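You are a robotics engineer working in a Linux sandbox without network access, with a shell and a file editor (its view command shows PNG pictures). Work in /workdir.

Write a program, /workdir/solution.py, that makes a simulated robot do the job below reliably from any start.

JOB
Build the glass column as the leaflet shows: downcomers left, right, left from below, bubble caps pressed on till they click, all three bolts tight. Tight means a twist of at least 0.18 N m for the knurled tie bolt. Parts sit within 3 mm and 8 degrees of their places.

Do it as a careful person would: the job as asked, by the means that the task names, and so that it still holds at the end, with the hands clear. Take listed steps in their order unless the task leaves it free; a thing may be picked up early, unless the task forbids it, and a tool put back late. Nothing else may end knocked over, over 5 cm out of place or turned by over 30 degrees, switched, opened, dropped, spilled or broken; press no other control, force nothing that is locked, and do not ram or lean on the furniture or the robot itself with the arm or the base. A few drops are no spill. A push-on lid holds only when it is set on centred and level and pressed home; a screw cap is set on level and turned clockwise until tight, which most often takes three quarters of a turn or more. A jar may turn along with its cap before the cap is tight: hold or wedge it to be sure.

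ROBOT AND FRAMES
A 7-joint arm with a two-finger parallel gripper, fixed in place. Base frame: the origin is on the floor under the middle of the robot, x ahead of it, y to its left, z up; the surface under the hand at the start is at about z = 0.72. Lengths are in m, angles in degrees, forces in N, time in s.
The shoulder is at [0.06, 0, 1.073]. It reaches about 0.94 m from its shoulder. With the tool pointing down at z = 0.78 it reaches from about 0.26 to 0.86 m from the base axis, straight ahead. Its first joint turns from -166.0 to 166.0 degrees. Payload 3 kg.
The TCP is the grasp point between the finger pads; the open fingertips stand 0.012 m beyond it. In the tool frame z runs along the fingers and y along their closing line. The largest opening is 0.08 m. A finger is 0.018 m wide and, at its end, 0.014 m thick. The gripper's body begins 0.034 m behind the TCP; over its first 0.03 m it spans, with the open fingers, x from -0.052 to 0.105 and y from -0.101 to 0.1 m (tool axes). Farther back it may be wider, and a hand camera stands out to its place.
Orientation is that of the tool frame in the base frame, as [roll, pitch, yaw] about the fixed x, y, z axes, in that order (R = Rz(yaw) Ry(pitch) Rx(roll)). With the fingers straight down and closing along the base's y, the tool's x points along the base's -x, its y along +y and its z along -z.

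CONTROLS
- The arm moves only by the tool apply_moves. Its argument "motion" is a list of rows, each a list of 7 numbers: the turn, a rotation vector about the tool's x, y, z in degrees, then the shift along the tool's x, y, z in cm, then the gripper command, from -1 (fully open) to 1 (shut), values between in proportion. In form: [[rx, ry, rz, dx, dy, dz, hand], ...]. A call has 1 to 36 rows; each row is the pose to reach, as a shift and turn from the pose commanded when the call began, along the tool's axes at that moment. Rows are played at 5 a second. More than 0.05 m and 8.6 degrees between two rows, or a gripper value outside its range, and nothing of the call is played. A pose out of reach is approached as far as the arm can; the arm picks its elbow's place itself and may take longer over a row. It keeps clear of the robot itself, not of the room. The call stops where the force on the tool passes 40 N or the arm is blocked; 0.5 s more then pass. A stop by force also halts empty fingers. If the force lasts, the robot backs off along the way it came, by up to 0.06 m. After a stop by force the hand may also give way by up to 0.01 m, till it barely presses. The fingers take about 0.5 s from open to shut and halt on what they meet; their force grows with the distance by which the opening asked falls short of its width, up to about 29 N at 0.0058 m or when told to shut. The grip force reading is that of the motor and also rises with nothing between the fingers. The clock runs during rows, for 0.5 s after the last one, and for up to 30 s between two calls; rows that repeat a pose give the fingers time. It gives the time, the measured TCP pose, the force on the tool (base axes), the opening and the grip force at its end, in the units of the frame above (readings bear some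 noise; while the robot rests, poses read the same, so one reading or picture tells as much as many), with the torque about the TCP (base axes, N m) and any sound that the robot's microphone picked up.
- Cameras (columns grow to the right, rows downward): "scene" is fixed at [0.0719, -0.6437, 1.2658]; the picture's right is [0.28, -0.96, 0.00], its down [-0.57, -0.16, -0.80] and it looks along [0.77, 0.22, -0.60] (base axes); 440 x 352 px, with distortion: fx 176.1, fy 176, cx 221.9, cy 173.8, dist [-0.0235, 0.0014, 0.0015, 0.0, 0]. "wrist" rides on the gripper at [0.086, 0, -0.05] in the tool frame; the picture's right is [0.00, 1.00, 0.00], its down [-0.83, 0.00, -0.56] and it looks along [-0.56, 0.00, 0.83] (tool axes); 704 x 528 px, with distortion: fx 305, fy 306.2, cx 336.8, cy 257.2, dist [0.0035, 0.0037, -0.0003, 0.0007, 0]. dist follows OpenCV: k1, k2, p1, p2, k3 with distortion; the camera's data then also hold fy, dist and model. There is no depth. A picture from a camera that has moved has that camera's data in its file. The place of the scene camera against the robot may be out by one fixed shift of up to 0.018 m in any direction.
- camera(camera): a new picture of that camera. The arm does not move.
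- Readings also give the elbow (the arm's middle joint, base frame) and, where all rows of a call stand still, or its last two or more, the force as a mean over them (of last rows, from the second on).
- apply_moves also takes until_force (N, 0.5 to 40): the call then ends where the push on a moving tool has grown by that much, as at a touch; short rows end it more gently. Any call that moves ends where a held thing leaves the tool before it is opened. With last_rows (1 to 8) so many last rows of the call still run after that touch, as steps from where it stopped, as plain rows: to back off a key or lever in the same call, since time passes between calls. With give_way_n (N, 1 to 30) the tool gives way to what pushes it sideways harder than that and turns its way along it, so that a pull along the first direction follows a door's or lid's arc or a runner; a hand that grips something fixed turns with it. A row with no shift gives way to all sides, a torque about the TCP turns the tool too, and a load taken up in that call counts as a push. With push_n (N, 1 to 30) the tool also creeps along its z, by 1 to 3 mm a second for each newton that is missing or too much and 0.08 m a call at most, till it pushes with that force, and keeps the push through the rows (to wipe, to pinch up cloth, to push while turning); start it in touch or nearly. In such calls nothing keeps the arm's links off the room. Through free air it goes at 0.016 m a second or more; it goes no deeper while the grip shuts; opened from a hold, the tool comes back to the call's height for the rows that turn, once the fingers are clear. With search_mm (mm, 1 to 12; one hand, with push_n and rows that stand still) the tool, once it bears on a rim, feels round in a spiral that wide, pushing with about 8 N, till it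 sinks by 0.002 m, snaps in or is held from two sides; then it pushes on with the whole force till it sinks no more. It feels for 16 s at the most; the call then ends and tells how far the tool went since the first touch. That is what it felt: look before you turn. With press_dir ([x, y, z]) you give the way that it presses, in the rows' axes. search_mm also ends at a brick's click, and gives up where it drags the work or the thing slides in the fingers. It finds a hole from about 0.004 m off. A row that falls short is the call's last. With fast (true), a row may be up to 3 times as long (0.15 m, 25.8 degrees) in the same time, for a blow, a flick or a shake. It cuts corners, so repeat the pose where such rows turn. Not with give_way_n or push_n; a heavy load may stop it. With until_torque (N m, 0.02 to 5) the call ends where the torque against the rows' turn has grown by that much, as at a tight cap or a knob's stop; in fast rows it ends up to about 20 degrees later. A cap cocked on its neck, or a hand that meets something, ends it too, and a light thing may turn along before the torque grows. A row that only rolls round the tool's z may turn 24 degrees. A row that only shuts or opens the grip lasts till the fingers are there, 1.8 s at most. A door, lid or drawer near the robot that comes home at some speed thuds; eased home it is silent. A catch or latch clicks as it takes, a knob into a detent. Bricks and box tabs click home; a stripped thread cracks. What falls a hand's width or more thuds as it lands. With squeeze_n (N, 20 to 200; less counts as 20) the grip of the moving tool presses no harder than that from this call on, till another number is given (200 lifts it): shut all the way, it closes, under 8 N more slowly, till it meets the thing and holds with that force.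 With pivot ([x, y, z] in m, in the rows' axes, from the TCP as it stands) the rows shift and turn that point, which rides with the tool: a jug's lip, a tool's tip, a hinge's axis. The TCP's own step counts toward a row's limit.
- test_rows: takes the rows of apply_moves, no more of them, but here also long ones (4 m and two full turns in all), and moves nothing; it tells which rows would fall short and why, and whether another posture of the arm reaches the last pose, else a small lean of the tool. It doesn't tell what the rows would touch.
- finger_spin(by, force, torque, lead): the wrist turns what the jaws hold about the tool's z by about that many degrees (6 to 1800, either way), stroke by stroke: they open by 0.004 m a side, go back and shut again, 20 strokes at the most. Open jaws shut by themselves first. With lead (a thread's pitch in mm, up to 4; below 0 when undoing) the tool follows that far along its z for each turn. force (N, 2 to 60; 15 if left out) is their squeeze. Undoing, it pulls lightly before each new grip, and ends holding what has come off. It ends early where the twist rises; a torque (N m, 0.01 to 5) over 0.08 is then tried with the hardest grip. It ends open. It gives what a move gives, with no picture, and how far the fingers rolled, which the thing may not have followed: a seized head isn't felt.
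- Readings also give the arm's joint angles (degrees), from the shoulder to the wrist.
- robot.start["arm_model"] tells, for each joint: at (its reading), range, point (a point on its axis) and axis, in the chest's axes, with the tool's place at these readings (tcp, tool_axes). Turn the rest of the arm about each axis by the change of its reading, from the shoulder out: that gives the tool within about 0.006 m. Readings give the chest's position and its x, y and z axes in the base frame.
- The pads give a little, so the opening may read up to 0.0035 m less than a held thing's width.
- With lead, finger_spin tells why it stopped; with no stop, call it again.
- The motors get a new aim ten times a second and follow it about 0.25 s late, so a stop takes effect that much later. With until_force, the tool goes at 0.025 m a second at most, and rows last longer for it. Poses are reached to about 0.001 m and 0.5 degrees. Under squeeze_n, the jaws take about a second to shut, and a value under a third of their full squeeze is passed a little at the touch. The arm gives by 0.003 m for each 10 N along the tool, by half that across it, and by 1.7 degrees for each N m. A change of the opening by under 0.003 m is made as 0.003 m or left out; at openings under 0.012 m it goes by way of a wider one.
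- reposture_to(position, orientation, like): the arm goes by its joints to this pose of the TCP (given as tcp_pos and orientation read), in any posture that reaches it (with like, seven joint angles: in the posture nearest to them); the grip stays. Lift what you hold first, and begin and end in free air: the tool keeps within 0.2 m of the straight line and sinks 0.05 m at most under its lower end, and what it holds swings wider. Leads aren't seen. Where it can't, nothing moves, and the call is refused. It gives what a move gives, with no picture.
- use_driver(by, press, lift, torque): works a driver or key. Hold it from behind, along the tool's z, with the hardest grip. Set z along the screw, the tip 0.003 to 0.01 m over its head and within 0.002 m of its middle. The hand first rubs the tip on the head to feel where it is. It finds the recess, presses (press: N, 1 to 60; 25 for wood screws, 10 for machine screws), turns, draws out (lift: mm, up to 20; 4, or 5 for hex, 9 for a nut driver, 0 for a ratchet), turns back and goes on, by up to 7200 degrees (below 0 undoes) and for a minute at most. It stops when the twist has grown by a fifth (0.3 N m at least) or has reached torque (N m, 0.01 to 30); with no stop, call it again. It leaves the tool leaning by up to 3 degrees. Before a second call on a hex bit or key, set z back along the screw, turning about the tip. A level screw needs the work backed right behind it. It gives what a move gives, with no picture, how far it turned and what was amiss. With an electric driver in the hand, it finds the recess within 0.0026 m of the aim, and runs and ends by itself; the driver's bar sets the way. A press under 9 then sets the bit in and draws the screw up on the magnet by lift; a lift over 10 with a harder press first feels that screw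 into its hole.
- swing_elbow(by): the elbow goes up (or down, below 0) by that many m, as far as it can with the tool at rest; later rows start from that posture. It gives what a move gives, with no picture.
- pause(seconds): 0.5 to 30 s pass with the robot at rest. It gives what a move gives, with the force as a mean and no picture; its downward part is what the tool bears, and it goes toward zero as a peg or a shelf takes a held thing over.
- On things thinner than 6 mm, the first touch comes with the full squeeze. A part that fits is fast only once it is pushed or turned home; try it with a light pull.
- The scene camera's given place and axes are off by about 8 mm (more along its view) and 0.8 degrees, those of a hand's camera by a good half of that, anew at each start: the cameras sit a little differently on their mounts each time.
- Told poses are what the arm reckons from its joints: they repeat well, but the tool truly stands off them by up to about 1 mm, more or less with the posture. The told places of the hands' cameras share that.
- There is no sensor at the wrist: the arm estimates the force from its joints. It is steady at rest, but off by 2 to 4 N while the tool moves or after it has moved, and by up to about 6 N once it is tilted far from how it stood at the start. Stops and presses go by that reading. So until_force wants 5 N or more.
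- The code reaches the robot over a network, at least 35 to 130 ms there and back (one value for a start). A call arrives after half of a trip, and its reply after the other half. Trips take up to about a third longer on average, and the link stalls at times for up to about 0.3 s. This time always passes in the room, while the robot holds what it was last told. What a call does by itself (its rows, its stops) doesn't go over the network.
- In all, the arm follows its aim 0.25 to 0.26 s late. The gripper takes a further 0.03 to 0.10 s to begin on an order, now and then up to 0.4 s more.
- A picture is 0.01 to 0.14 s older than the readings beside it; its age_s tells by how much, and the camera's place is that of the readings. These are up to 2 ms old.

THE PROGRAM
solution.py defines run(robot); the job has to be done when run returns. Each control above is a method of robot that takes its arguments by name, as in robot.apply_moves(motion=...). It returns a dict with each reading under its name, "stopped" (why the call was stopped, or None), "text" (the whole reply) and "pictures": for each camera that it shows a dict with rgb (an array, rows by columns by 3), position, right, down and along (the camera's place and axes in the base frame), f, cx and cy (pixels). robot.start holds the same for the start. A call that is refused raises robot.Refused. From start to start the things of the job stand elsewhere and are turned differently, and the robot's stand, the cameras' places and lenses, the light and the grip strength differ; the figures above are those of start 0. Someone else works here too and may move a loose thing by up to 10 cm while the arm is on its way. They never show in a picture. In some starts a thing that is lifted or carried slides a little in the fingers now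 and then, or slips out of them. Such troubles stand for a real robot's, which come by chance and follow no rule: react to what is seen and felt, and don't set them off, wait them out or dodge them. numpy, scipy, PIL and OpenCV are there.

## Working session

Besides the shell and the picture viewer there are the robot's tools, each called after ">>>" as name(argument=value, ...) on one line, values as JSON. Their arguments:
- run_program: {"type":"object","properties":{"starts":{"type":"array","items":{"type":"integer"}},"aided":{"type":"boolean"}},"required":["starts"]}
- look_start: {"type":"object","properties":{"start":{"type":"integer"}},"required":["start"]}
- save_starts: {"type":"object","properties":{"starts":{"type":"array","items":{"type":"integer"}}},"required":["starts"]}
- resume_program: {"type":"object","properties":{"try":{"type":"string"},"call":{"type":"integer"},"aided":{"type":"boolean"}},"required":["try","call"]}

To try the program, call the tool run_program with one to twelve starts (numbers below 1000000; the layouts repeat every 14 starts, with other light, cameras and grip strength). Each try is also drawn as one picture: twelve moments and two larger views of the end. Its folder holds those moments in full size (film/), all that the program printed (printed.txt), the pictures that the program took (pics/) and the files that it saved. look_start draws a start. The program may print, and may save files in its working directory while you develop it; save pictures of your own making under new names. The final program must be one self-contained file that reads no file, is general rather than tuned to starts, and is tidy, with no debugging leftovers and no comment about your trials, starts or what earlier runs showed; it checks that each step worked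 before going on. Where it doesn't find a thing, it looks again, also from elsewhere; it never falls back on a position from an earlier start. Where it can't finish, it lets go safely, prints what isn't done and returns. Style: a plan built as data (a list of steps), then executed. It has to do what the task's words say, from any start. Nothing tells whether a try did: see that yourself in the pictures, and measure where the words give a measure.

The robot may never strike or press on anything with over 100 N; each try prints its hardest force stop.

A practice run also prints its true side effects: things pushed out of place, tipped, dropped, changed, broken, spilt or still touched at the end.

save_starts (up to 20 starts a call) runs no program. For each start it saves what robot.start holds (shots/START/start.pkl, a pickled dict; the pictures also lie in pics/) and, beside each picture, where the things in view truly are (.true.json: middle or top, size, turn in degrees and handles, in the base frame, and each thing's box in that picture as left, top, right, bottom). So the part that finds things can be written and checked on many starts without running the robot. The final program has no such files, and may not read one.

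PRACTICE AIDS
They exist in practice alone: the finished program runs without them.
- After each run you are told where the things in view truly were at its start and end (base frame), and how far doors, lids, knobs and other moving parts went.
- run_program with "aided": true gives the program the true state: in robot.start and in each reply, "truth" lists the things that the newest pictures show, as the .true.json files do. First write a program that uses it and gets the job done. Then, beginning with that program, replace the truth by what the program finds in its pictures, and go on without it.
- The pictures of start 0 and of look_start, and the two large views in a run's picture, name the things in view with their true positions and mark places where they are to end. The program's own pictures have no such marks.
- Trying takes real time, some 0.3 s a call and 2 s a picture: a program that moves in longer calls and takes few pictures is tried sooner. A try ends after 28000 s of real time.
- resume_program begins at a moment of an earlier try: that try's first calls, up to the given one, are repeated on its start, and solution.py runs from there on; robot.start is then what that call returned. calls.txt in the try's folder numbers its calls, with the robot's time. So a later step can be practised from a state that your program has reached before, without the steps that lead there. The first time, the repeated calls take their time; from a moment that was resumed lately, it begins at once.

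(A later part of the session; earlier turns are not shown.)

```bash
cd /workdir; cat src/g_job*
```

```text
# ---------------------------------------------------------------- the job

STOCK = {FLANGE: 1, PLATE: 3, BOLT: 3, GLASS: 4, THERMOMETER: 1, DOWNCOMER: 3, CAP: 3}
STACKED = (GLASS, PLATE, FLANGE)
CALIBRATION_VIEWS = [  # (x, y, z) from the foot, heading, lean
    ((0.02, 0, 0.1), 0, 0), ((0, -0.02, 0.1), -80, 0), ((0, 0.02, 0.1), 90, 0), ((0, 0.02, 0.1), 90, -25)]
SURVEY_VIEWS = ([((0.04, y, 0.25), 160, -15) for y in (0.0, -0.28, 0.3)]
                + [((-0.04, y, 0.24), 0, -15) for y in (0.36, 0.18, 0.0, -0.16, -0.32)]
                + [((0.07, y, 0.28), 0, 0) for y in (-0.33, -0.2)])
PITCH = 0.001
FREE_TURN, FULL_TURN = 2080, 2180  # degrees that a bolt turns with its knob clear of the flange, and in all
TWIST = 0.26  # N m
EARLY = 0.007  # a part that was picked up lying is let go this far above its seat
IN_GRIP = [0.1, 0.1, 0.3, 0, 0, 0]  # how far a held part may be off a guess (mm, degrees)
NUDGES = [(0, 0), (0, 0), (1.3, 0), (-1.3, 0)]  # mm along the tool's x and y


@dataclass(frozen=True)
class Seat:
    """Where a part belongs: on which other, where on that (mm), how far it goes in (mm), how it is turned."""
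    name: str
    shape: Shape
    on: str
    offset: tuple
    depth: float
    yaw: float = 0.0


class Builder:
    def __init__(self, robot):
        self.arm, self.board = Arm(robot), None
        self.built, self.loose = {}, []
        self.turned, self.unscrewed = Counter(), {}  # for each bolt: how far it has been turned; how high it stood before
        self.held, self.taken_from = None, None  # the part in the tool's frame; where it was, and the tool's pose there
        self.surveys, self.in_doubt = 0, False

    # ---- looking

    def things(self, but=None):
        return [thing for thing in [*self.built.values(), *self.loose] if thing is not but]

    def room(self, but=None):
        return Room(self.arm, self.board, self.things(but))

    def viewpoint(self, frame, place, heading, lean):
        pose = Pose(np.array(place), attitude(heading, lean)).carried_by(frame)
        while self.arm.stretch(pose) > 0.97:
            pose = pose.shifted(0.01 * unit(level(self.arm.shoulder - pose.at)))
        return pose

    def look_from(self, *viewpoint):
        self.arm.raise_elbow()
        self.arm.go(self.viewpoint(*viewpoint))
        return self.arm.look()

    def find_board(self):
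        arm = self.arm
        foot, height = find_foot(arm.look()), max(arm.aim.at[2], TABLE + 0.33)
        for heading in (0, -40, 40, -75, 75):
            if not foot:
                arm.go(Pose(level(arm.shoulder + 0.45 * toward(heading), height), attitude(heading)))
                foot = find_foot(arm.look())
        if foot:
            arm.go(Pose(level(foot.point(x=-0.05), height), attitude(foot.yaw)))
            arm.square_up()
            overview = self.look_from(foot, (-0.02, 0, 0.2), 0, 0)
            foot = find_foot(overview)
        if not foot:
            raise Trouble("the foot is nowhere to be seen")
        arm.mount, foot = calibrate([overview] + [self.look_from(foot, *view) for view in CALIBRATION_VIEWS], foot)
        trace("mount", arm.mount, foot)  # dev
        if foot.score < 0.6:
            raise Trouble("the views of the foot don't agree")
        self.board, self.built = Board(foot), {"foot": foot}

    def follow_foot(self, views):
        """If the kit has been pushed, moves what is known of it along."""
        foot = self.built["foot"]
        seen = locate(views_of(views, foot.top, 5), foot, [5, 5, 0, 0, 0, 2], 25, others=self.things(foot))
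        trace("foot", seen, (seen.at - foot.at) * 1000, seen.yaw - foot.yaw)  # dev
        if seen.score > FOOT.evident and norm(seen.at - foot.at) > 0.002:
            self.board = Board(self.board.frame.seen_from(foot).carried_by(seen))
            self.built = {name: thing.seen_from(foot).carried_by(seen) for name, thing in self.built.items()}

    def take_stock(self, views):
        """Lists the loose parts. Tells whether all are there."""
        built = [replace(thing, shape=plain(FOOT)) if thing.shape is FOOT else thing for thing in self.built.values()]
        self.loose = [thing for thing in self.loose if self.board.lift(thing) > LOW]
        for shape, count in STOCK.items():
            count -= sum(thing.shape is shape for thing in self.things())
            if count:
                self.loose += find(views, self.board, shape, count, built + self.loose)
        trace("survey", len(self.loose), *self.loose)  # dev
        return len(self.things()) > sum(STOCK.values())

    def survey(self):
        """Looks the whole board over, and again from elsewhere if a part is missing."""
        views = []
        self.travel(self.viewpoint(self.board.frame, *SURVEY_VIEWS[0]))
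        self.arm.opening = WIDE
        for _ in range(2):
            frame = self.board.frame.shifted(0.04 * min(self.surveys, 1) * toward(137 * self.surveys))
            self.surveys += 1
            views += [self.look_from(frame, *view) for view in SURVEY_VIEWS]
            self.follow_foot(views)
            if self.take_stock(views):
                break
        self.in_doubt = False

    def at_rest(self, thing):
        """A thing with the tilt that follows from what it stands on; None if only the pictures can tell."""
        if thing.shape is BOLT:
            holes = [holder.at for holder in self.board.holders_of[BOLT]] + [self.thread(lobe) for lobe in LOBES]
            for hole in holes:
                if norm(level(hole - thing.top)) < 0.008:
                    thing = thing.pointed(thing.top - hole)
                    return thing.settled(BOLT.upright) or thing
        if thing.shape is CAP and not thing.fallen:
            for peg in self.board.holders_of[CAP]:
                if 0.004 < norm(level(thing.middle - peg.at)) < 0.0125:
                    return thing.pointed(3 * UP + unit(level(thing.middle - peg.at)))
        return thing.settled(thing.shape.upright)

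    def thread(self, lobe):
        """Where a bolt meets its thread in the foot."""
        return self.built["foot"].point(lobe[0] * MM, lobe[1] * MM, 0.0133)

    def measure(self, views, thing):
        """A thing's pose from close views."""
        others, shape = self.board.holders + self.things(thing), thing.shape
        guess = replace(thing, shape=plain(shape)) if shape.period == 360 else thing
        fits = [locate(views, guess, [2, 2, 2, 2, 2, 2], pivot=guess.handle, others=others), recognise(views, guess, others)]
        fitted = max(fits, key=lambda fitted: fitted.score)
        if shape is CAP:
            fitted = right_way_round(views, fitted, others)
        if shape.period == 360:
            fitted = best_turn(views, replace(fitted, shape=shape), 1, others)
        settled = self.at_rest(fitted)
        lean = 0 if settled else 3
        return locate(views, settled or fitted, [2, 2, 2, lean, lean, 3], pivot=fitted.handle, others=others)

    def examine(self, thing, grasp):
        """Looks closely at a loose thing, ending above the pose to grasp it; returns it as it is now."""
        self.arm.opening = max(open_for(thing, grasp), 0.04)
        near = grasp.raised(0.035)
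        self.travel(self.room(thing).second_view(near, self.arm.opening))
        views = [self.arm.look()]
        self.arm.go(near)
        seen = self.measure(views + [self.arm.look()], thing)
        trace("examined", seen)  # dev
        self.loose.remove(thing)
        if seen.score < 0.4 or self.board.lift(seen) < -0.006:
            raise Trouble(f"the {thing.shape.name} is no longer where it was")
        self.loose.append(seen)
        return seen

    def hover_over(self, thing):
        self.travel(Pose(thing.top + 0.04 * UP, attitude(self.built["foot"].yaw)))

    def inspect(self, thing):
        """Looks at a thing under the hand from two sides and returns it as it is now."""
        self.arm.opening = max(self.arm.opening, 0.04)
        view = self.arm.look()
        self.arm.go(self.room().second_view(self.arm.aim, self.arm.opening))
        return self.measure([self.arm.look(), view], thing)

    def review(self, name):
        """Looks again at a part of the column that may have shifted."""
        thing = self.built[name]
        self.hover_over(thing)
        seen = self.inspect(thing)
        trace("review", seen, (seen.at - thing.at) * 1000)  # dev
        if seen.score > 0.5 and 0.001 < norm(seen.at - thing.at) < 0.005:
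            self.built[name] = thing.shifted(level(seen.at - thing.at))

    # ---- handling

    def travel(self, pose):
        self.arm.raise_elbow()
        self.arm.go(*self.room().route(self.arm.aim, pose, max(self.arm.opening, self.arm.width), self.held))

    def in_hand(self):
        return self.held.carried_by(self.arm.pose)

    def holds(self):
        return self.held is not None and abs(self.arm.width + 0.001 - grip_width(self.in_hand(), self.arm.pose)) < 0.003

    def take(self, thing, grasp):
        arm = self.arm
        arm.opening = open_for(thing, grasp)
        arm.go(*self.room(thing).route(arm.aim, grasp.raised(0.03), arm.width))
        if not arm.feel(grasp, 0.005):
            raise Trouble(f"the fingers met something above the {thing.shape.name}")
        self.loose.remove(thing)
        held = thing.seen_from(Pose(arm.pose.at, grasp.axes))
        self.held, self.taken_from = held.shifted(held.middle * [0, -1, 0]), (thing, grasp)
        arm.grip(SHUT)
        if not self.holds():
            raise Trouble(f"the fingers did not close on the {thing.shape.name}")
        arm.go(arm.aim.raised(0.05 if thing.shape is BOLT else 0.025), step=0.012)
        self.check_hold()

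    def check_hold(self):
        """Looks at how the part sits in the fingers now: it may have slid down, and a hanging downcomer may have swung."""
        if not self.holds():
            raise Trouble(f"the {self.held.shape.name} has left the fingers")
        view, thing = self.arm.look(), self.in_hand()
        changes = [(thing.raised(-drop * MM), 0.1) for drop in np.arange(1.2, 10, 1.2)]
        if thing.shape is DOWNCOMER and self.held.tilt > 150:
            changes += [(thing.turned(rot(sign * angle * view.pose.axes[:, 1]), view.pose.point(z=PAD)), 0.02 * angle)
                        for sign, angle in product((-1, 1), range(4, 21))]
        most = locate([view], thing, IN_GRIP).score
        for guess, doubt in changes:
            seen = locate([view], guess, IN_GRIP)
            if seen.score > max(most + doubt, 0.45):
                most, self.held = seen.score - doubt, guess.raised(seen.at[2] - guess.at[2]).seen_from(view.pose)
        trace("in hand", locate([view], thing, IN_GRIP), replace(self.in_hand(), score=most))  # dev

    def pose_for(self, goal, like):
        """The tool's pose, close to a given one, that brings the held part to a goal."""
        pose = like.turned(turn_onto(self.held.carried_by(like).axes[:, 2], goal.axes[:, 2]), like.at)
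        return pose.shifted(goal.at - self.held.carried_by(pose).at)

    def insert(self, goal, like, depth, slack):
        """Lowers the held part by depth into its place, to within slack; where it meets a rim, it tries beside."""
        arm, out = self.arm, UP if goal.tilt > 10 else goal.axes[:, 2]
        self.travel(self.pose_for(goal, like).shifted(out * (depth + 0.015)))
        for nudge in NUDGES:
            self.check_hold()
            home = self.pose_for(goal.shifted(like.axes @ [*nudge, 0] * MM), like)
            arm.come_down(home.shifted(out * (depth + 0.005)), self.held.at)
            unloaded = arm.force
            trace("lined up", (self.held.carried_by(arm.pose).at - goal.point(z=depth)) * 1000)  # dev
            if depth < 0.03 or (arm.feel(home.shifted(out * (depth - 0.008))) and arm.feel(home.shifted(out * 0.006), 0.02)):
                arm.feel(home.raised(-0.001))
            short = arm.pose.at[2] - home.at[2]
            trace("lowered", (arm.pose.at - home.at) * 1000, arm.force - unloaded)  # dev
            arm.relax(unloaded)
            if short < slack and self.holds():
                return
            arm.go(home.shifted(out * (depth + 0.015)), step=0.015)
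        raise Trouble(f"the {goal.shape.name} does not go into its place")

    def true_up(self, goal):
        """Takes up the play of a part that is seated and still held: a bolt goes upright, the column over the foot."""
        arm, axis = self.arm, goal.at if goal.shape is BOLT else self.built["foot"].at
        pose = arm.aim.turned(turn_onto(goal.axes[:, 2], UP), goal.at).shifted(level(axis - goal.at))
        if norm(pose.at - arm.aim.at) > 0.0002:
            before = arm.pose, arm.force  # dev
            arm.feel(pose, 0.001)
            trace("trued", (pose.at - before[0].at) * 1000, (arm.pose.at - before[0].at) * 1000, arm.force - before[1])  # dev

    def press(self, cap):
        """Pushes on top of a cap with the fingertips, harder and harder until it has clicked."""
        arm = self.arm
        room, poses = self.room(), [Pose(cap.top + 0.012 * UP, attitude(angle)) for angle in range(0, 360, 15)]
        start = min(poses, key=lambda pose: room.cost(pose, SHUT) + abs(arm.roll(pose) - arm.roll(arm.aim)) / 500)
        arm.opening = SHUT
        self.travel(start.raised(0.018))
        arm.feel(start.raised(-0.001))
        trace("touched", (arm.pose.at - start.at) * 1000, arm.force, arm.heard)  # dev
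        way = -UP - 0.2 * unit(level(start.at - arm.shoulder))  # the arm yields outward as it pushes
        for depth in np.arange(0.003, 0.011, 0.0015):
            if -0.002 < arm.pose.at[2] - start.at[2] < 0.005 and (depth < 0.007 or not arm.heard_click()):
                arm.play(arm.between(arm.aim, start.shifted(way * depth), 0.0015))
                trace("pressed", (arm.pose.at - start.at) * 1000, arm.force, arm.heard)  # dev
        there = arm.pose.at[2] - start.at[2] > -0.002
        arm.go(start.raised(0.002), step=0.004)
        arm.go(start.raised(0.03))
        if not arm.heard_click():
            self.loose += [cap] * bool(there)
            raise Trouble("the cap has not clicked" if there else "the cap is not on its riser")

    def release(self):
        thing, self.held = self.in_hand(), None
        self.arm.grip(open_for(thing, self.arm.pose))
        self.arm.go(self.arm.aim.raised(0.035), step=0.015)

    def set_down(self, place, like):
        self.insert(place, like, 0.045 if place.shape is BOLT else 0.016, 0.004)
        self.loose.append(self.in_hand())
        self.release()

    def way(self, thing, goal):
        """Where a thing goes next, and the tool's poses to take it and put it there; None if the hand can't get at it.

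        A thing that lies awkwardly is first laid down in the open.
        """
        room, places = self.room(thing), [goal]
        if thing.fallen:
            goal = goal.raised(EARLY)
            places = chain([goal], (place for place in room.free_places(thing) if place.tilt > 100 or room.transfer(place, goal)))
        for place in places:
            if poses := room.transfer(thing, place):
                trace("way", room.least, *poses)  # dev
                return place, *poses
        return None

    def fetch(self, goal):
        """Takes the handiest part for a goal. Returns where to let go of it, and the tool's pose there."""
        for _ in range(4):
            things = sorted((thing for thing in self.loose if thing.shape is goal.shape), key=lambda thing: norm(level(thing.at - goal.at)))
            if not things:
                raise Trouble(f"no {goal.shape.name} is to be seen")
            thing, way = next(((thing, way) for thing in things if (way := self.way(thing, goal))), (None, None))
            if not way:
                break
            thing = self.examine(thing, way[1])
            if way := self.way(thing, goal):
                place, grasp, like = way
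                self.take(thing, grasp)
                if not place.fallen:
                    return place, like
                self.set_down(place, like)
        raise Trouble(f"the hand can't get at the {goal.shape.name}")

    def recover(self):
        """Frees the hand after a trouble: a part that it still holds goes back where it was."""
        self.in_doubt = True
        for action in (lambda: self.holds() and self.set_down(*self.taken_from), lambda: self.held and self.release()):
            try:
                action()
            except (Trouble, self.arm.robot.Refused) as trouble:
                print(f"  {trouble}")

    # ---- the steps

    def goal(self, seat):
        foot, under = self.built["foot"], self.built[seat.on]
        at = under.at + yawed(under.yaw) @ seat.offset * MM
        if seat.shape in STACKED:
            astray = level(at - foot.at)
            at = at - unit(astray) * min(norm(astray), 0.0005)
        if seat.shape is BOLT:
            tip = self.thread(seat.offset)
            return Thing(BOLT, tip, turn_onto(UP, at - tip))
        return Thing(seat.shape, at, yawed(foot.yaw + seat.yaw if seat.shape.period else under.yaw))

    def fit(self, seat):
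        """Puts a part in its place and checks that it sits there."""
        if self.in_doubt:
            self.survey()
            if seat.on != "foot":
                self.review(seat.on)
        arm, goal = self.arm, self.goal(seat)
        place, like = self.fetch(goal)
        arm.heard, slack = "", 0.005 if seat.shape in (CAP, DOWNCOMER, THERMOMETER) else 0.0018
        try:
            self.insert(place, like, seat.depth * MM - norm(place.at - goal.at), slack)
            if seat.shape in (*STACKED, BOLT):
                self.true_up(goal)
        except Trouble as trouble:
            if self.holds() or norm(level(arm.pose.at - goal.at)) > 0.06:
                raise
            print(f"  {trouble}")
        let_go = self.in_hand()
        self.release()
        if seat.shape is CAP:
            self.press(goal)
            self.built[seat.name] = goal
            return
        astray = norm(let_go.at - goal.at) > 0.003
        if astray:
            self.hover_over(goal)
        seen = self.inspect(goal)
        trace("placed", seen, (seen.at - goal.at) * 1000, wrap(seen.yaw - goal.yaw))  # dev
        if seen.score < 0.4 or seen.middle[2] < goal.middle[2] - 0.008:
            raise Trouble(f"the {seat.shape.name} is not to be seen in its place")
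        if norm(seen.middle - goal.middle) > 0.003 or seen.tilt > 5 or abs(wrap(seen.yaw - goal.yaw, seat.shape.period or 1)) > 3.5:
            self.loose.append(seen)
            raise Trouble(f"the {seat.shape.name} does not sit as it should")
        if seat.shape is GLASS and not astray:
            seen = replace(goal, at=(let_go.at + seen.at) / 2)
        if seat.shape is BOLT and seen.tilt > 0.5:  # the fingers will stand it upright as they turn it
            seen = Thing(BOLT, goal.at)
        self.built[seat.name] = seen.raised(goal.at[2] - seen.at[2])

    def stroke(self, name, angle, pace):
        """Turns the fingers clockwise on a bolt's knob, by pace degrees a row. Tells whether they met the twist of a tight bolt."""
        arm, bolt = self.arm, self.built[name]
        knob = bolt.top - UP * PITCH * min(self.turned[name], FULL_TURN) / 360
        start = Pose(knob + 0.002 * UP, attitude(bearing(bolt.at - arm.shoulder) + 45 + angle / 2))
        arm.opening = opening = open_for(bolt, start)
        if norm(arm.aim.at - start.at) > 0.005:
            self.travel(start.raised(0.025))
            if not arm.feel(start, 0.005):
                raise Trouble(f"the fingers met something above {name}")
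        else:
            arm.play(arm.between(arm.aim, start, turn=23) + [start], fast=True)
        arm.grip(SHUT, squeeze_n=35)
        if abs(arm.width - 0.025) > 0.003:
            arm.grip(opening)
            raise Trouble(f"the fingers did not close on {name}")
        end = start.spun(angle).raised(-PITCH * angle / 360)
        tight = not arm.play(arm.between(arm.aim, end, turn=pace) + [end], fast=pace > 8, until_torque=TWIST)
        self.turned[name] += arm.roll(start) - arm.roll(arm.pose)
        trace("stroke", name, self.turned[name], tight, arm.force, arm.heard)  # dev
        if tight and self.turned[name] > FREE_TURN:  # on, until the fingers slip
            arm.play(arm.between(arm.aim, arm.aim.spun(20), turn=7))
        arm.grip(opening)
        return tight

    def knob_height(self, name):
        """Touches the top of a bolt's knob with the fingertips and returns the height of the tool there."""
        arm, bolt = self.arm, self.built[name]
        above = Pose(bolt.top + 0.024 * UP, attitude(bearing(bolt.at - arm.shoulder) + 135))
        self.travel(above)
        arm.grip(SHUT)
        missed = arm.feel(above.raised(-0.026), 0.0015)
        height = arm.pose.at[2]
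        trace("knob", name, (height - 0.012 - bolt.top[2]) * 1000, arm.force)  # dev
        arm.go(above, step=0.01)
        if missed:
            raise Trouble(f"the fingers did not meet {name}")
        return height

    def run_down(self, name):
        """Screws a bolt in until its knob is just clear of the flange, and feels whether it has sunk that far."""
        if name not in self.unscrewed:
            self.unscrewed[name] = self.knob_height(name)
        for _ in range(16):
            if self.turned[name] < FREE_TURN - 20:
                angle = min(FREE_TURN - self.turned[name], 262)
                self.stroke(name, angle, max(float(angle) / 11.5, 8))
        gained = (self.unscrewed[name] - self.knob_height(name)) / PITCH * 360
        trace("run down", gained, self.turned[name])  # dev
        if gained < FREE_TURN - 300:
            self.turned[name] = max(gained, 0)
            raise Trouble(f"{name} has not gone down as far as it was turned")

    def tighten(self, names):
        """Tightens the bolts in turn, a little at a time so that the flange stays level, until each has stayed tight."""
        stops = Counter()
        for _ in range(24):
            stops.update(name for name in names if self.stroke(name, 45, 6))
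            self.arm.look()  # dev
            trace("round", *[self.built[name] for name in names], self.built["flange"])  # dev
            if all(stops[name] >= 6 for name in names):
                break
        else:
            raise Trouble("the bolts do not get tight")
        self.review("flange")


def make_plan():
    """The leaflet's steps as (what it is, the builder's method, its arguments)."""
    seats, under, offset = [], "foot", (0, 0, 20)
    for tier, side in enumerate((90, -90, 90), 1):
        seats += [Seat(f"glass {tier}", GLASS, under, offset, 5),
                  Seat(f"plate {tier}", PLATE, f"glass {tier}", (0, 0, 29), 5, side),
                  Seat(f"downcomer {tier}", DOWNCOMER, f"plate {tier}", (DOWNCOMER_OFFSET, 0, -8), 16),
                  Seat(f"cap {tier}", CAP, f"plate {tier}", (0, 0, 8), 14)]
        under, offset = f"plate {tier}", (0, 0, 8)
    bolts = [Seat(f"bolt {k}", BOLT, "flange", (x, y, 10), 156) for k, (x, y, _) in enumerate(LOBES, 1)]
    seats += [Seat("glass 4", GLASS, under, offset, 5), Seat("flange", FLANGE, "glass 4", (0, 0, 29), 5), *bolts]
    thermometer = Seat("thermometer", THERMOMETER, "flange", (0, 0, 17), 19, 123)
    return [("find the foot", Builder.find_board, ()),
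            ("find the parts", Builder.survey, ()),
            *[(f"fit {seat.name}", Builder.fit, (seat,)) for seat in seats],
            *[(f"screw {bolt.name} in", Builder.run_down, (bolt.name,)) for bolt in bolts],
            ("tighten the bolts", Builder.tighten, ([bolt.name for bolt in bolts],)),
            ("fit the thermometer", Builder.fit, (thermometer,))]


def attempt(builder, step, tries=6):
    """Does a step, afresh after each trouble. Tells whether it worked."""
    title, method, arguments = step
    for _ in range(tries):
        print(title)
        try:
            method(builder, *arguments)
            return True
        except (Trouble, builder.arm.robot.Refused) as trouble:
            print(f"  {trouble}")
            builder.recover()
    return False


def run(robot):
    robot = Spy(robot)  # dev
    builder, plan = Builder(robot), make_plan()
    plan = resumed(builder, plan)  # dev
    while plan and attempt(builder, plan[0]):
        plan.pop(0)
        checkpoint(builder, plan)  # dev
    builder.arm.play(builder.arm.between(builder.arm.aim, builder.arm.aim.raised(0.08)))
    print("not done: " + ", ".join(title for title, _, _ in plan) if plan else "the column is built")
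```

```bash
cd /workdir; cat src/a_head.py src/b_kit.py src/d_find.py
```

```text
"""Builds the bubble plate column with a fixed arm, a two-finger hand and its wrist camera."""
from collections import Counter
from dataclasses import dataclass, field, replace
from functools import cached_property
from itertools import chain, product, takewhile

import cv2
import numpy as np
from scipy.spatial import cKDTree
from scipy.spatial.transform import Rotation

UP = np.array([0.0, 0.0, 1.0])
MM = 0.001


class Trouble(Exception):
    """A step did not work."""


def rot(vector):
    return Rotation.from_rotvec(vector, degrees=True).as_matrix()


def rotvec(matrix):
    return Rotation.from_matrix(matrix).as_rotvec(degrees=True)


def yawed(angle):
    return rot(UP * angle)


def toward(angle):
    return np.array([np.cos(np.radians(angle)), np.sin(np.radians(angle)), 0.0])


def bearing(vector):
    return float(np.degrees(np.arctan2(vector[1], vector[0])))


def wrap(angle, period=360.0):
    return (angle + period / 2) % period - period / 2


def norm(vector):
    return np.linalg.norm(vector, axis=-1)


def unit(vector):
    return vector / np.maximum(norm(vector), 1e-12)[..., None]


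def level(point, z=0.0):
    return np.array([point[0], point[1], z])


def angle_between(a, b):
    return float(np.degrees(np.arccos(np.clip(unit(a) @ unit(b), -1, 1))))


def turn_onto(a, b):
    """The smallest rotation that takes one direction to another."""
    return rot(unit(np.cross(a, b)) * angle_between(a, b))


def circle(radius, count):
    angles = np.linspace(0, 2 * np.pi, count, endpoint=False)
    return radius * np.stack([np.cos(angles), np.sin(angles), 0 * angles], -1)


class Placed:
    """Anything with an origin (at) and axes."""

    def point(self, x=0.0, y=0.0, z=0.0):
        return self.at + self.axes @ [x, y, z]

    def local(self, points):
        return (points - self.at) @ self.axes

    def spun(self, angle):
        return replace(self, axes=self.axes @ yawed(angle))

    def shifted(self, shift):
        return replace(self, at=self.at + shift)

    def raised(self, height):
        return self.shifted(UP * height)

    def turned(self, turn, pivot):
        return replace(self, at=pivot + turn @ (self.at - pivot), axes=turn @ self.axes)

    def seen_from(self, frame):
        return replace(self, at=frame.local(self.at), axes=frame.axes.T @ self.axes)

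    def carried_by(self, frame):
        return replace(self, at=frame.point(*self.at), axes=frame.axes @ self.axes)


@dataclass(eq=False)
class Pose(Placed):
    """The TCP and the tool's axes."""
    at: np.ndarray
    axes: np.ndarray


# ---------------------------------------------------------------- the kit

ANY, DARK, LIGHT, WARM, COOL = range(5)  # how the inside of an edge differs from its outside


@dataclass(eq=False)
class Shape:
    """A piece of the kit in mm, z up from its lowest point as it stands."""
    name: str
    drums: list                                 # solid: (inner radius, outer radius, from z, to z)
    rings: list = field(default_factory=list)   # round edges: (radius, z, cue[, x, y])
    sides: list = field(default_factory=list)   # flanks of cylinders: (radius, from z, to z, cue)
    lines: list = field(default_factory=list)   # straight edges, anticlockwise: (from, to, cue)
    face: tuple = ()                            # what catches the eye: (inner radius, outer radius, z, cue)
    grip: tuple = ()                            # where it is held: (width, z, the most that the hand may lean)
    period: float = 0.0                         # the turn after which it looks the same; 0 if round
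    upright: float = 1.5                        # the tilt below which pictures can't tell it from upright
    tilts: tuple = (18,)                        # how it may lie, flat on the ground first, or lean
    clear: bool = False                         # its own body hides none of its edges
    evident: float = 0.45                       # the share of its edges that it has to show from afar

    @property
    def height(self):
        return max(drum[3] for drum in self.drums) * MM

    @property
    def radius(self):
        return max(drum[1] for drum in self.drums) * MM

    @cached_property
    def extent(self):
        """How far it reaches from its axis."""
        return norm(self.skin[:, :2]).max()

    @cached_property
    def skin(self):
        """Points (m) on its outside."""
        rims = [circle(outer, int(8 + 2 * outer)) + UP * z for _, outer, low, high in self.drums
                for z in np.linspace(low, high, 2 + int((high - low) / 12))]
        return np.vstack(rims + [np.linspace(start, end, 30) for start, end, _ in self.lines]) * MM


@dataclass(eq=False)
class Thing(Placed):
    """A shape somewhere, and the share of its edges that the pictures bore out."""
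    shape: Shape
    at: np.ndarray
    axes: np.ndarray = field(default_factory=lambda: np.eye(3))
    score: float = 0.0

    @property
    def skin(self):
        return self.at + self.shape.skin @ self.axes.T

    @property
    def top(self):
        return self.point(z=self.shape.height)

    @property
    def middle(self):
        return self.point(z=self.shape.height / 2)

    @property
    def tilt(self):
        return angle_between(self.axes[:, 2], UP)

    @property
    def fallen(self):
        return self.tilt > 40

    @property
    def yaw(self):
        return bearing(self.axes[:, 0])

    @property
    def handle(self):
        return self.point(z=self.shape.grip[1] * MM)

    @property
    def flipped(self):
        return self.turned(rot(180 * self.axes[:, 0]), self.middle)

    def pointed(self, axis):
        """The thing swung about its handle until it points along an axis."""
        return self.turned(turn_onto(self.axes[:, 2], axis), self.handle)

    def settled(self, doubt):
        """The thing upright, if its tilt is less than doubt, or flat on its side if it nearly is; otherwise None."""
        if self.tilt < doubt:
            return self.pointed(UP)
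        return self.pointed(level(self.axes[:, 2])) if abs(self.tilt - 90) < 5 + doubt else None


TABLE = 0.72
BOARD = np.array([(-0.12, -0.42, -0.012), (0.18, 0.42, 0.0)])  # corners, from the middle of the foot
STEEL = [(-70, -85, 16), (80, -85, 16), (80, 85, 16), (-70, 85, 16)]
LOBES = circle(52, 3)
DOWNCOMER_OFFSET = 18

FOOT = Shape(
    "foot", drums=[(0, 35, 16, 20), (24.7, 26.6, 20, 25)], face=(0, 35, 20, WARM), period=360,
    rings=[(35, 20, WARM), (35, 16, WARM)],
    lines=[(STEEL[k - 1], STEEL[k], ANY) for k in range(4)])
GLASS = Shape(
    "glass", drums=[(27, 30, 0, 34)], face=(26, 31, 34, LIGHT), grip=(60, 19, 45), clear=True,
    rings=[(29.7, 33.8, LIGHT), (27.1, 33.8, DARK), (29.8, 1.1, LIGHT), (26.9, 1.1, DARK)])
PLATE = Shape(
    "plate", face=(0, 30, 8, WARM), grip=(12, 19.5, 15), period=360, evident=0.3,
    drums=[(24.9, 26.6, 0, 11), (24.7, 25.5, 11, 13), (24, 29.8, 5, 8), (0, 25, 5, 6), (0, 6, 6, 20.5), (0, 4.3, 20.5, 22)],
    rings=[(29.9, 8, WARM), (29.8, 5, WARM), (26.6, 8, COOL), (25, 8, WARM), (24.7, 13, WARM), (4.3, 22, DARK),
           (5.3, 8, ANY, DOWNCOMER_OFFSET, 0), (4.1, 6, COOL, DOWNCOMER_OFFSET, 0)])
DOWNCOMER = Shape(
    "downcomer", drums=[(0, 4, 0, 16), (0, 6, 16, 32)], face=(0, 6, 28, WARM), grip=(12, 28, 45),
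    upright=3, tilts=(90, 18), evident=0.65,
    rings=[(6, 32, ANY), (2.8, 32, DARK), (3.6, 0.4, WARM)], sides=[(6, 17, 31, WARM), (4, 2, 15, WARM)])
CAP = Shape(
    "cap", drums=[(6.1, 9.8, 0, 15), (0, 9, 15, 16.6), (0, 5, 16.6, 18)], face=(0, 10, 16, WARM), grip=(20, 12, 45),
    upright=12, tilts=(90, 18, 150), evident=0.42,
    rings=[(9.2, 16.6, WARM), (9.7, 0, WARM), (6.1, 0.6, DARK)], sides=[(9.9, 1, 15, WARM)])
FLANGE = Shape(
    "flange", drums=[(24.9, 26.6, 0, 5), (0, 37, 5, 10), (10.5, 13.5, 10, 34.5), (11.2, 12.3, 34.5, 36)],
    face=(0, 45, 10, WARM), grip=(27, 24, 30), period=120, evident=0.52,
    rings=[(11.1, 36, ANY)] + [(4.5, 10, ANY, x, y) for x, y, _ in LOBES], sides=[(13.4, 11, 34, ANY)],
    lines=[tuple(lobe + 12 * toward(120 * k - 60) + UP * 10 for lobe in LOBES[[k - 1, k]]) + (ANY,) for k in range(3)])
BOLT = Shape(
    "bolt", drums=[(0, 3, 0, 166), (0, 12.7, 166, 178)], face=(0, 13, 176, DARK), grip=(26, 173, 45),
    upright=0.7, tilts=(),
    rings=[(12.8, 177.7, DARK), (12.7, 166.5, DARK)], sides=[(12.9, 167, 177, DARK), (2.7, 4, 160, ANY)])
THERMOMETER = Shape(
    "thermometer", drums=[(0, 10, 0, 19), (0, 13, 19, 25), (0, 20.8, 25, 38)],
    face=(0, 17, 38, LIGHT), grip=(42, 30.5, 45), period=360, tilts=(65, 18, 90),
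    rings=[(19, 38, LIGHT), (20.8, 37.5, ANY), (20.8, 25.3, ANY)], sides=[(20.9, 26, 37, ANY), (10, 2, 18, LIGHT)],
    lines=[((3, -0.7, 38), (13, -0.7, 38), DARK), ((13, 0.7, 38), (3, 0.7, 38), DARK)])

HOLDERS = {  # for each part: the drum of its holders, and their places on the board (m from the middle of the foot)
    PLATE: ((0, 16, 0, 12), [(-0.05, 0.17), (0.04, 0.17), (0.13, 0.17)]),
    FLANGE: ((0, 16, 0, 12), [(-0.005, -0.345)]),
    DOWNCOMER: ((4.5, 9, 0, 18), [(-0.045, -0.15), (-0.045, -0.205), (-0.045, -0.26)]),
    CAP: ((0, 5, 0, 6), [(0.015, -0.15), (0.015, -0.205), (0.015, -0.26)]),
    BOLT: ((3.5, 9, 0, 45), [(0.13, -0.16), (0.13, -0.245), (0.13, -0.33)]),
    THERMOMETER: ((10.5, 15, 0, 22), [(0.13, 0.0)])}


class Board:
    """The board that the kit comes on, placed by the foot as it first stands."""

    def __init__(self, foot):
        self.frame = foot
        self.holders_of = {part: [Thing(Shape("holder", [drum]), foot.point(x, y)) for x, y in places]
                           for part, (drum, places) in HOLDERS.items()}
        self.holders = sum(self.holders_of.values(), [])
        self.leaflet = np.array([foot.point(0.2 + 0.18 * up, y, 0.27 * up - 0.012)
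                                 for up in np.linspace(0, 1, 16) for y in np.linspace(0.08, 0.49, 20)])

    def ground(self, points):
        """The height of the board or the table under each point."""
        local = self.frame.local(points)[..., :2]
        return self.frame.at[2] + BOARD[0, 2] * ((local < BOARD[0, :2]) | (local > BOARD[1, :2])).any(-1)

    def lift(self, thing):
        """How far a thing is above the ground."""
        return float((thing.skin[:, 2] - self.ground(thing.skin)).min())

    def grid(self, step, beyond):
        x, y = np.meshgrid(*(np.arange(low - beyond, high + beyond, step) for low, high in BOARD.T[:2]))
        return self.frame.at + np.stack([x, y, 0 * x], -1) @ self.frame.axes.T


# ---------------------------------------------------------------- finding things

CELL = 0.0015
LOW = 0.024  # the most that a loose thing is above the ground, on a holder or on the foot


def steepness(view, points, covers=()):
    """How steeply a view looks down on points; 0 where it doesn't show them or one of the covers is in the way."""
    free = view.free.copy()
    for cover in covers:
        cv2.fillConvexPoly(free, cv2.convexHull(view.project(cover).astype(np.int32)), 0)
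    return view.read(cv2.erode(free, None), view.project(points), cv2.INTER_NEAREST) * unit(view.eye - points)[..., 2]


def spots(views, grid, face, count, covers=()):
    """The points of a level grid around which the pictures look most like a face."""
    inner, outer, _, cue = face
    steep, rgb = np.zeros(grid.shape[:2]), np.zeros(grid.shape, np.float32)
    for view in views:
        here = steepness(view, grid, covers)
        rgb[here > steep] = view.colour(grid)[here > steep]
        steep = np.maximum(steep, here)
    lightness, shown = np.log(rgb.mean(-1) + 10), (steep > 0).astype(np.float32)
    tone = {WARM: warmth(rgb) + 0.4 * lightness, LIGHT: lightness, DARK: -lightness}[cue]
    band = max(4, (outer - inner) / 3)
    half = int((outer + band) * MM / CELL)
    x, y = np.mgrid[-half:half + 1, -half:half + 1] * CELL / MM
    off = np.maximum(inner - np.hypot(x, y), np.hypot(x, y) - outer)

    def contrast(quarter):
        masks = [(quarter & zone) / (quarter & zone).sum() for zone in (off <= 0, (off > 0) & (off <= band))]
        shares = [cv2.filter2D(shown, -1, mask) for mask in masks]
        means = [cv2.filter2D(tone * shown, -1, mask) / np.maximum(share, 0.1) for mask, share in zip(masks, shares)]
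        return (means[0] - means[1]) * (np.minimum(*shares) > 0.3)

    merit = np.sort([contrast((x * sx >= 0) & (y * sy >= 0)) for sx in (-1, 1) for sy in (-1, 1)], 0)[:3].mean(0)
    peaks = (merit > 0.02) & (merit == cv2.dilate(merit, np.ones((half * 4 // 3 | 1,) * 2)))
    return list(grid[peaks][np.argsort(-merit[peaks])[:count]])


def views_of(views, point, count, covers=()):
    """The views that show a point, the steepest first."""
    steep = [steepness(view, point + circle(0.012, 6), covers).min() for view in views]
    return [views[k] for k in np.argsort(steep)[::-1][:count] if steep[k] > 0]


def recognise(views, thing, others=()):
    """Fits a rough guess to the views: across the first one, then along its line of sight, then freely."""
    thing = locate(views[:1], thing, [5, 5, 0, 0, 0, 0], 6 + thing.shape.radius / MM / 4, others=others)
    if len(views) > 1:
        sight = unit(views[0].eye - thing.middle)
        directions = np.array([sight, 0.1 * unit(np.cross(sight, views[1].eye - thing.middle))])
        thing = thing.shifted(best_shift(views, thing, directions, 18, others) * MM @ directions)
    for _ in range(2):
        thing = locate(views, thing, [5, 5, 5, 3, 3, 3], pivot=thing.middle, others=others)
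    return thing


def slots(views, cap):
    """How clearly the views show twelve dark slots around a cap's open end."""
    out, total = circle(1, 96), 0
    points = cap.at + (9.9 * out + np.linspace(UP, 6 * UP, 6)[:, None]) * MM @ cap.axes.T
    for view in views:
        facing = np.maximum((unit(view.eye - points) @ cap.axes * out).sum(-1), 0) * view.shows(points)
        lightness = np.log(view.colour(points).mean(-1) + 10)
        total += np.mean(facing * (lightness - np.roll(lightness, 4, 1)) * (out @ [1, 1j, 0]) ** 12)
    return abs(total) / len(views)


def right_way_round(views, cap, others):
    """A cap standing, upside down or lying, as its slots tell: its outline is much the same each way."""
    fits = [cap]
    for tilt, angle in [(0, 0), (180, 0), *product((90, 155), range(0, 360, 30))]:
        guess = cap.turned(yawed(angle) @ rot([0, tilt, 0]) @ cap.axes.T, cap.middle)
        for span in (3, 0):
            guess = locate(views, guess, [3, 3, 2.5, 2, 2, 10], span, pivot=guess.middle, others=others)
        fits.append(guess)
    return max(fits, key=lambda fit: fit.score + 12 * slots(views, fit) - 0.05 * fit.fallen)


def plain(shape):
    """A shape without the edges that depend on how it is turned."""
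    return replace(shape, rings=[ring for ring in shape.rings if not ring[3:]], lines=[])


def standing_at(views, shape, spot, others=()):
    guess = locate(views[:1], Thing(plain(shape), spot - UP * shape.face[2] * MM), [5, 5, 0, 0, 0, 0], 8, others=others)
    guess = replace(guess, shape=shape)
    return recognise(views, best_turn(views[:1], guess, 2), others) if guess.score > 0.2 else guess


def tilted_at(views, board, shape, spot, tilt, others=()):
    """The best fit of a tilted thing that has one of its ends where the first view sees a spot."""
    sight, guesses = spot - views[0].eye, []
    for angle, share in product(range(0, 360, 20), (0.3, 0.75)):
        guess = Thing(plain(shape), spot, yawed(angle) @ rot([0, tilt, 0]))
        for _ in range(2):
            end = guess.point(z=share * shape.height)
            guess = guess.shifted(spot + sight * (end - spot)[2] / sight[2] - end)
            guess = guess.raised(-board.lift(guess))
        guesses.append(locate(views[:2], guess, [5, 5, 3, 3, 3, 8], 25, pivot=guess.middle, others=others))
    return replace(recognise(views, max(guesses, key=lambda guess: guess.score), others), shape=shape)


def find(views, board, shape, count, known):
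    """Up to count things of a shape that the views show on or near the board, apart from the known ones."""
    own = board.holders_of.get(shape, [])
    foreign = [holder for holder in board.holders if holder not in own]
    others, found = board.holders + known, []

    def vacant(point):
        return all(norm((point - thing.middle)[:2]) > thing.shape.radius + 0.003 for thing in known + found + foreign)

    def accept(things):
        for thing in sorted(things, key=lambda thing: -thing.score):
            least = min(shape.evident, 0.48) if thing.fallen else shape.evident
            if len(found) < count and thing.score > least and -0.006 < board.lift(thing) < LOW and vacant(thing.middle):
                found.append(thing.settled(max(shape.upright, 8)) or thing)

    covers = [board.leaflet] + [thing.skin for thing in known + foreign if not thing.shape.clear]
    tall = [cover for cover in covers if cover[:, 2].min() > board.frame.at[2] + LOW]
    rise = UP * shape.face[2] * MM
    places = [holder.at + rise for holder in own]
    if shape is not BOLT:  # a bolt stands nowhere but in a holder
        places = spots(views, board.grid(CELL, 0.13) + rise, shape.face, 3 * count + 4, covers) + places
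    places = [(spot, near) for spot in places if vacant(spot) and (near := views_of(views, spot, 3, tall))]
    accept([standing_at(near, shape, spot, others) for spot, near in places])
    places = [(spot, near) for spot, near in places if vacant(spot) and len(found) < count][:6]
    accept([tilted_at(near, board, shape, spot, tilt, others) for spot, near in places for tilt in shape.tilts])
    return found


def find_foot(view):
    """The foot as one view shows it, with its front toward the robot, or None."""
    x, y = np.meshgrid(np.arange(0, 1.0, CELL), np.arange(-0.9, 0.9, CELL))
    grid = np.stack([x, y, 0 * x + TABLE - BOARD[0, 2] + FOOT.face[2] * MM], -1)
    feet = [standing_at([view], FOOT, spot) for spot in spots([view], grid, FOOT.face, 8)]
    foot = max(feet, key=lambda foot: foot.score, default=None)
    if foot and foot.score > FOOT.evident:
        return replace(foot, axes=yawed(bearing(foot.at) + wrap(foot.yaw - bearing(foot.at), 180)))
    return None
```

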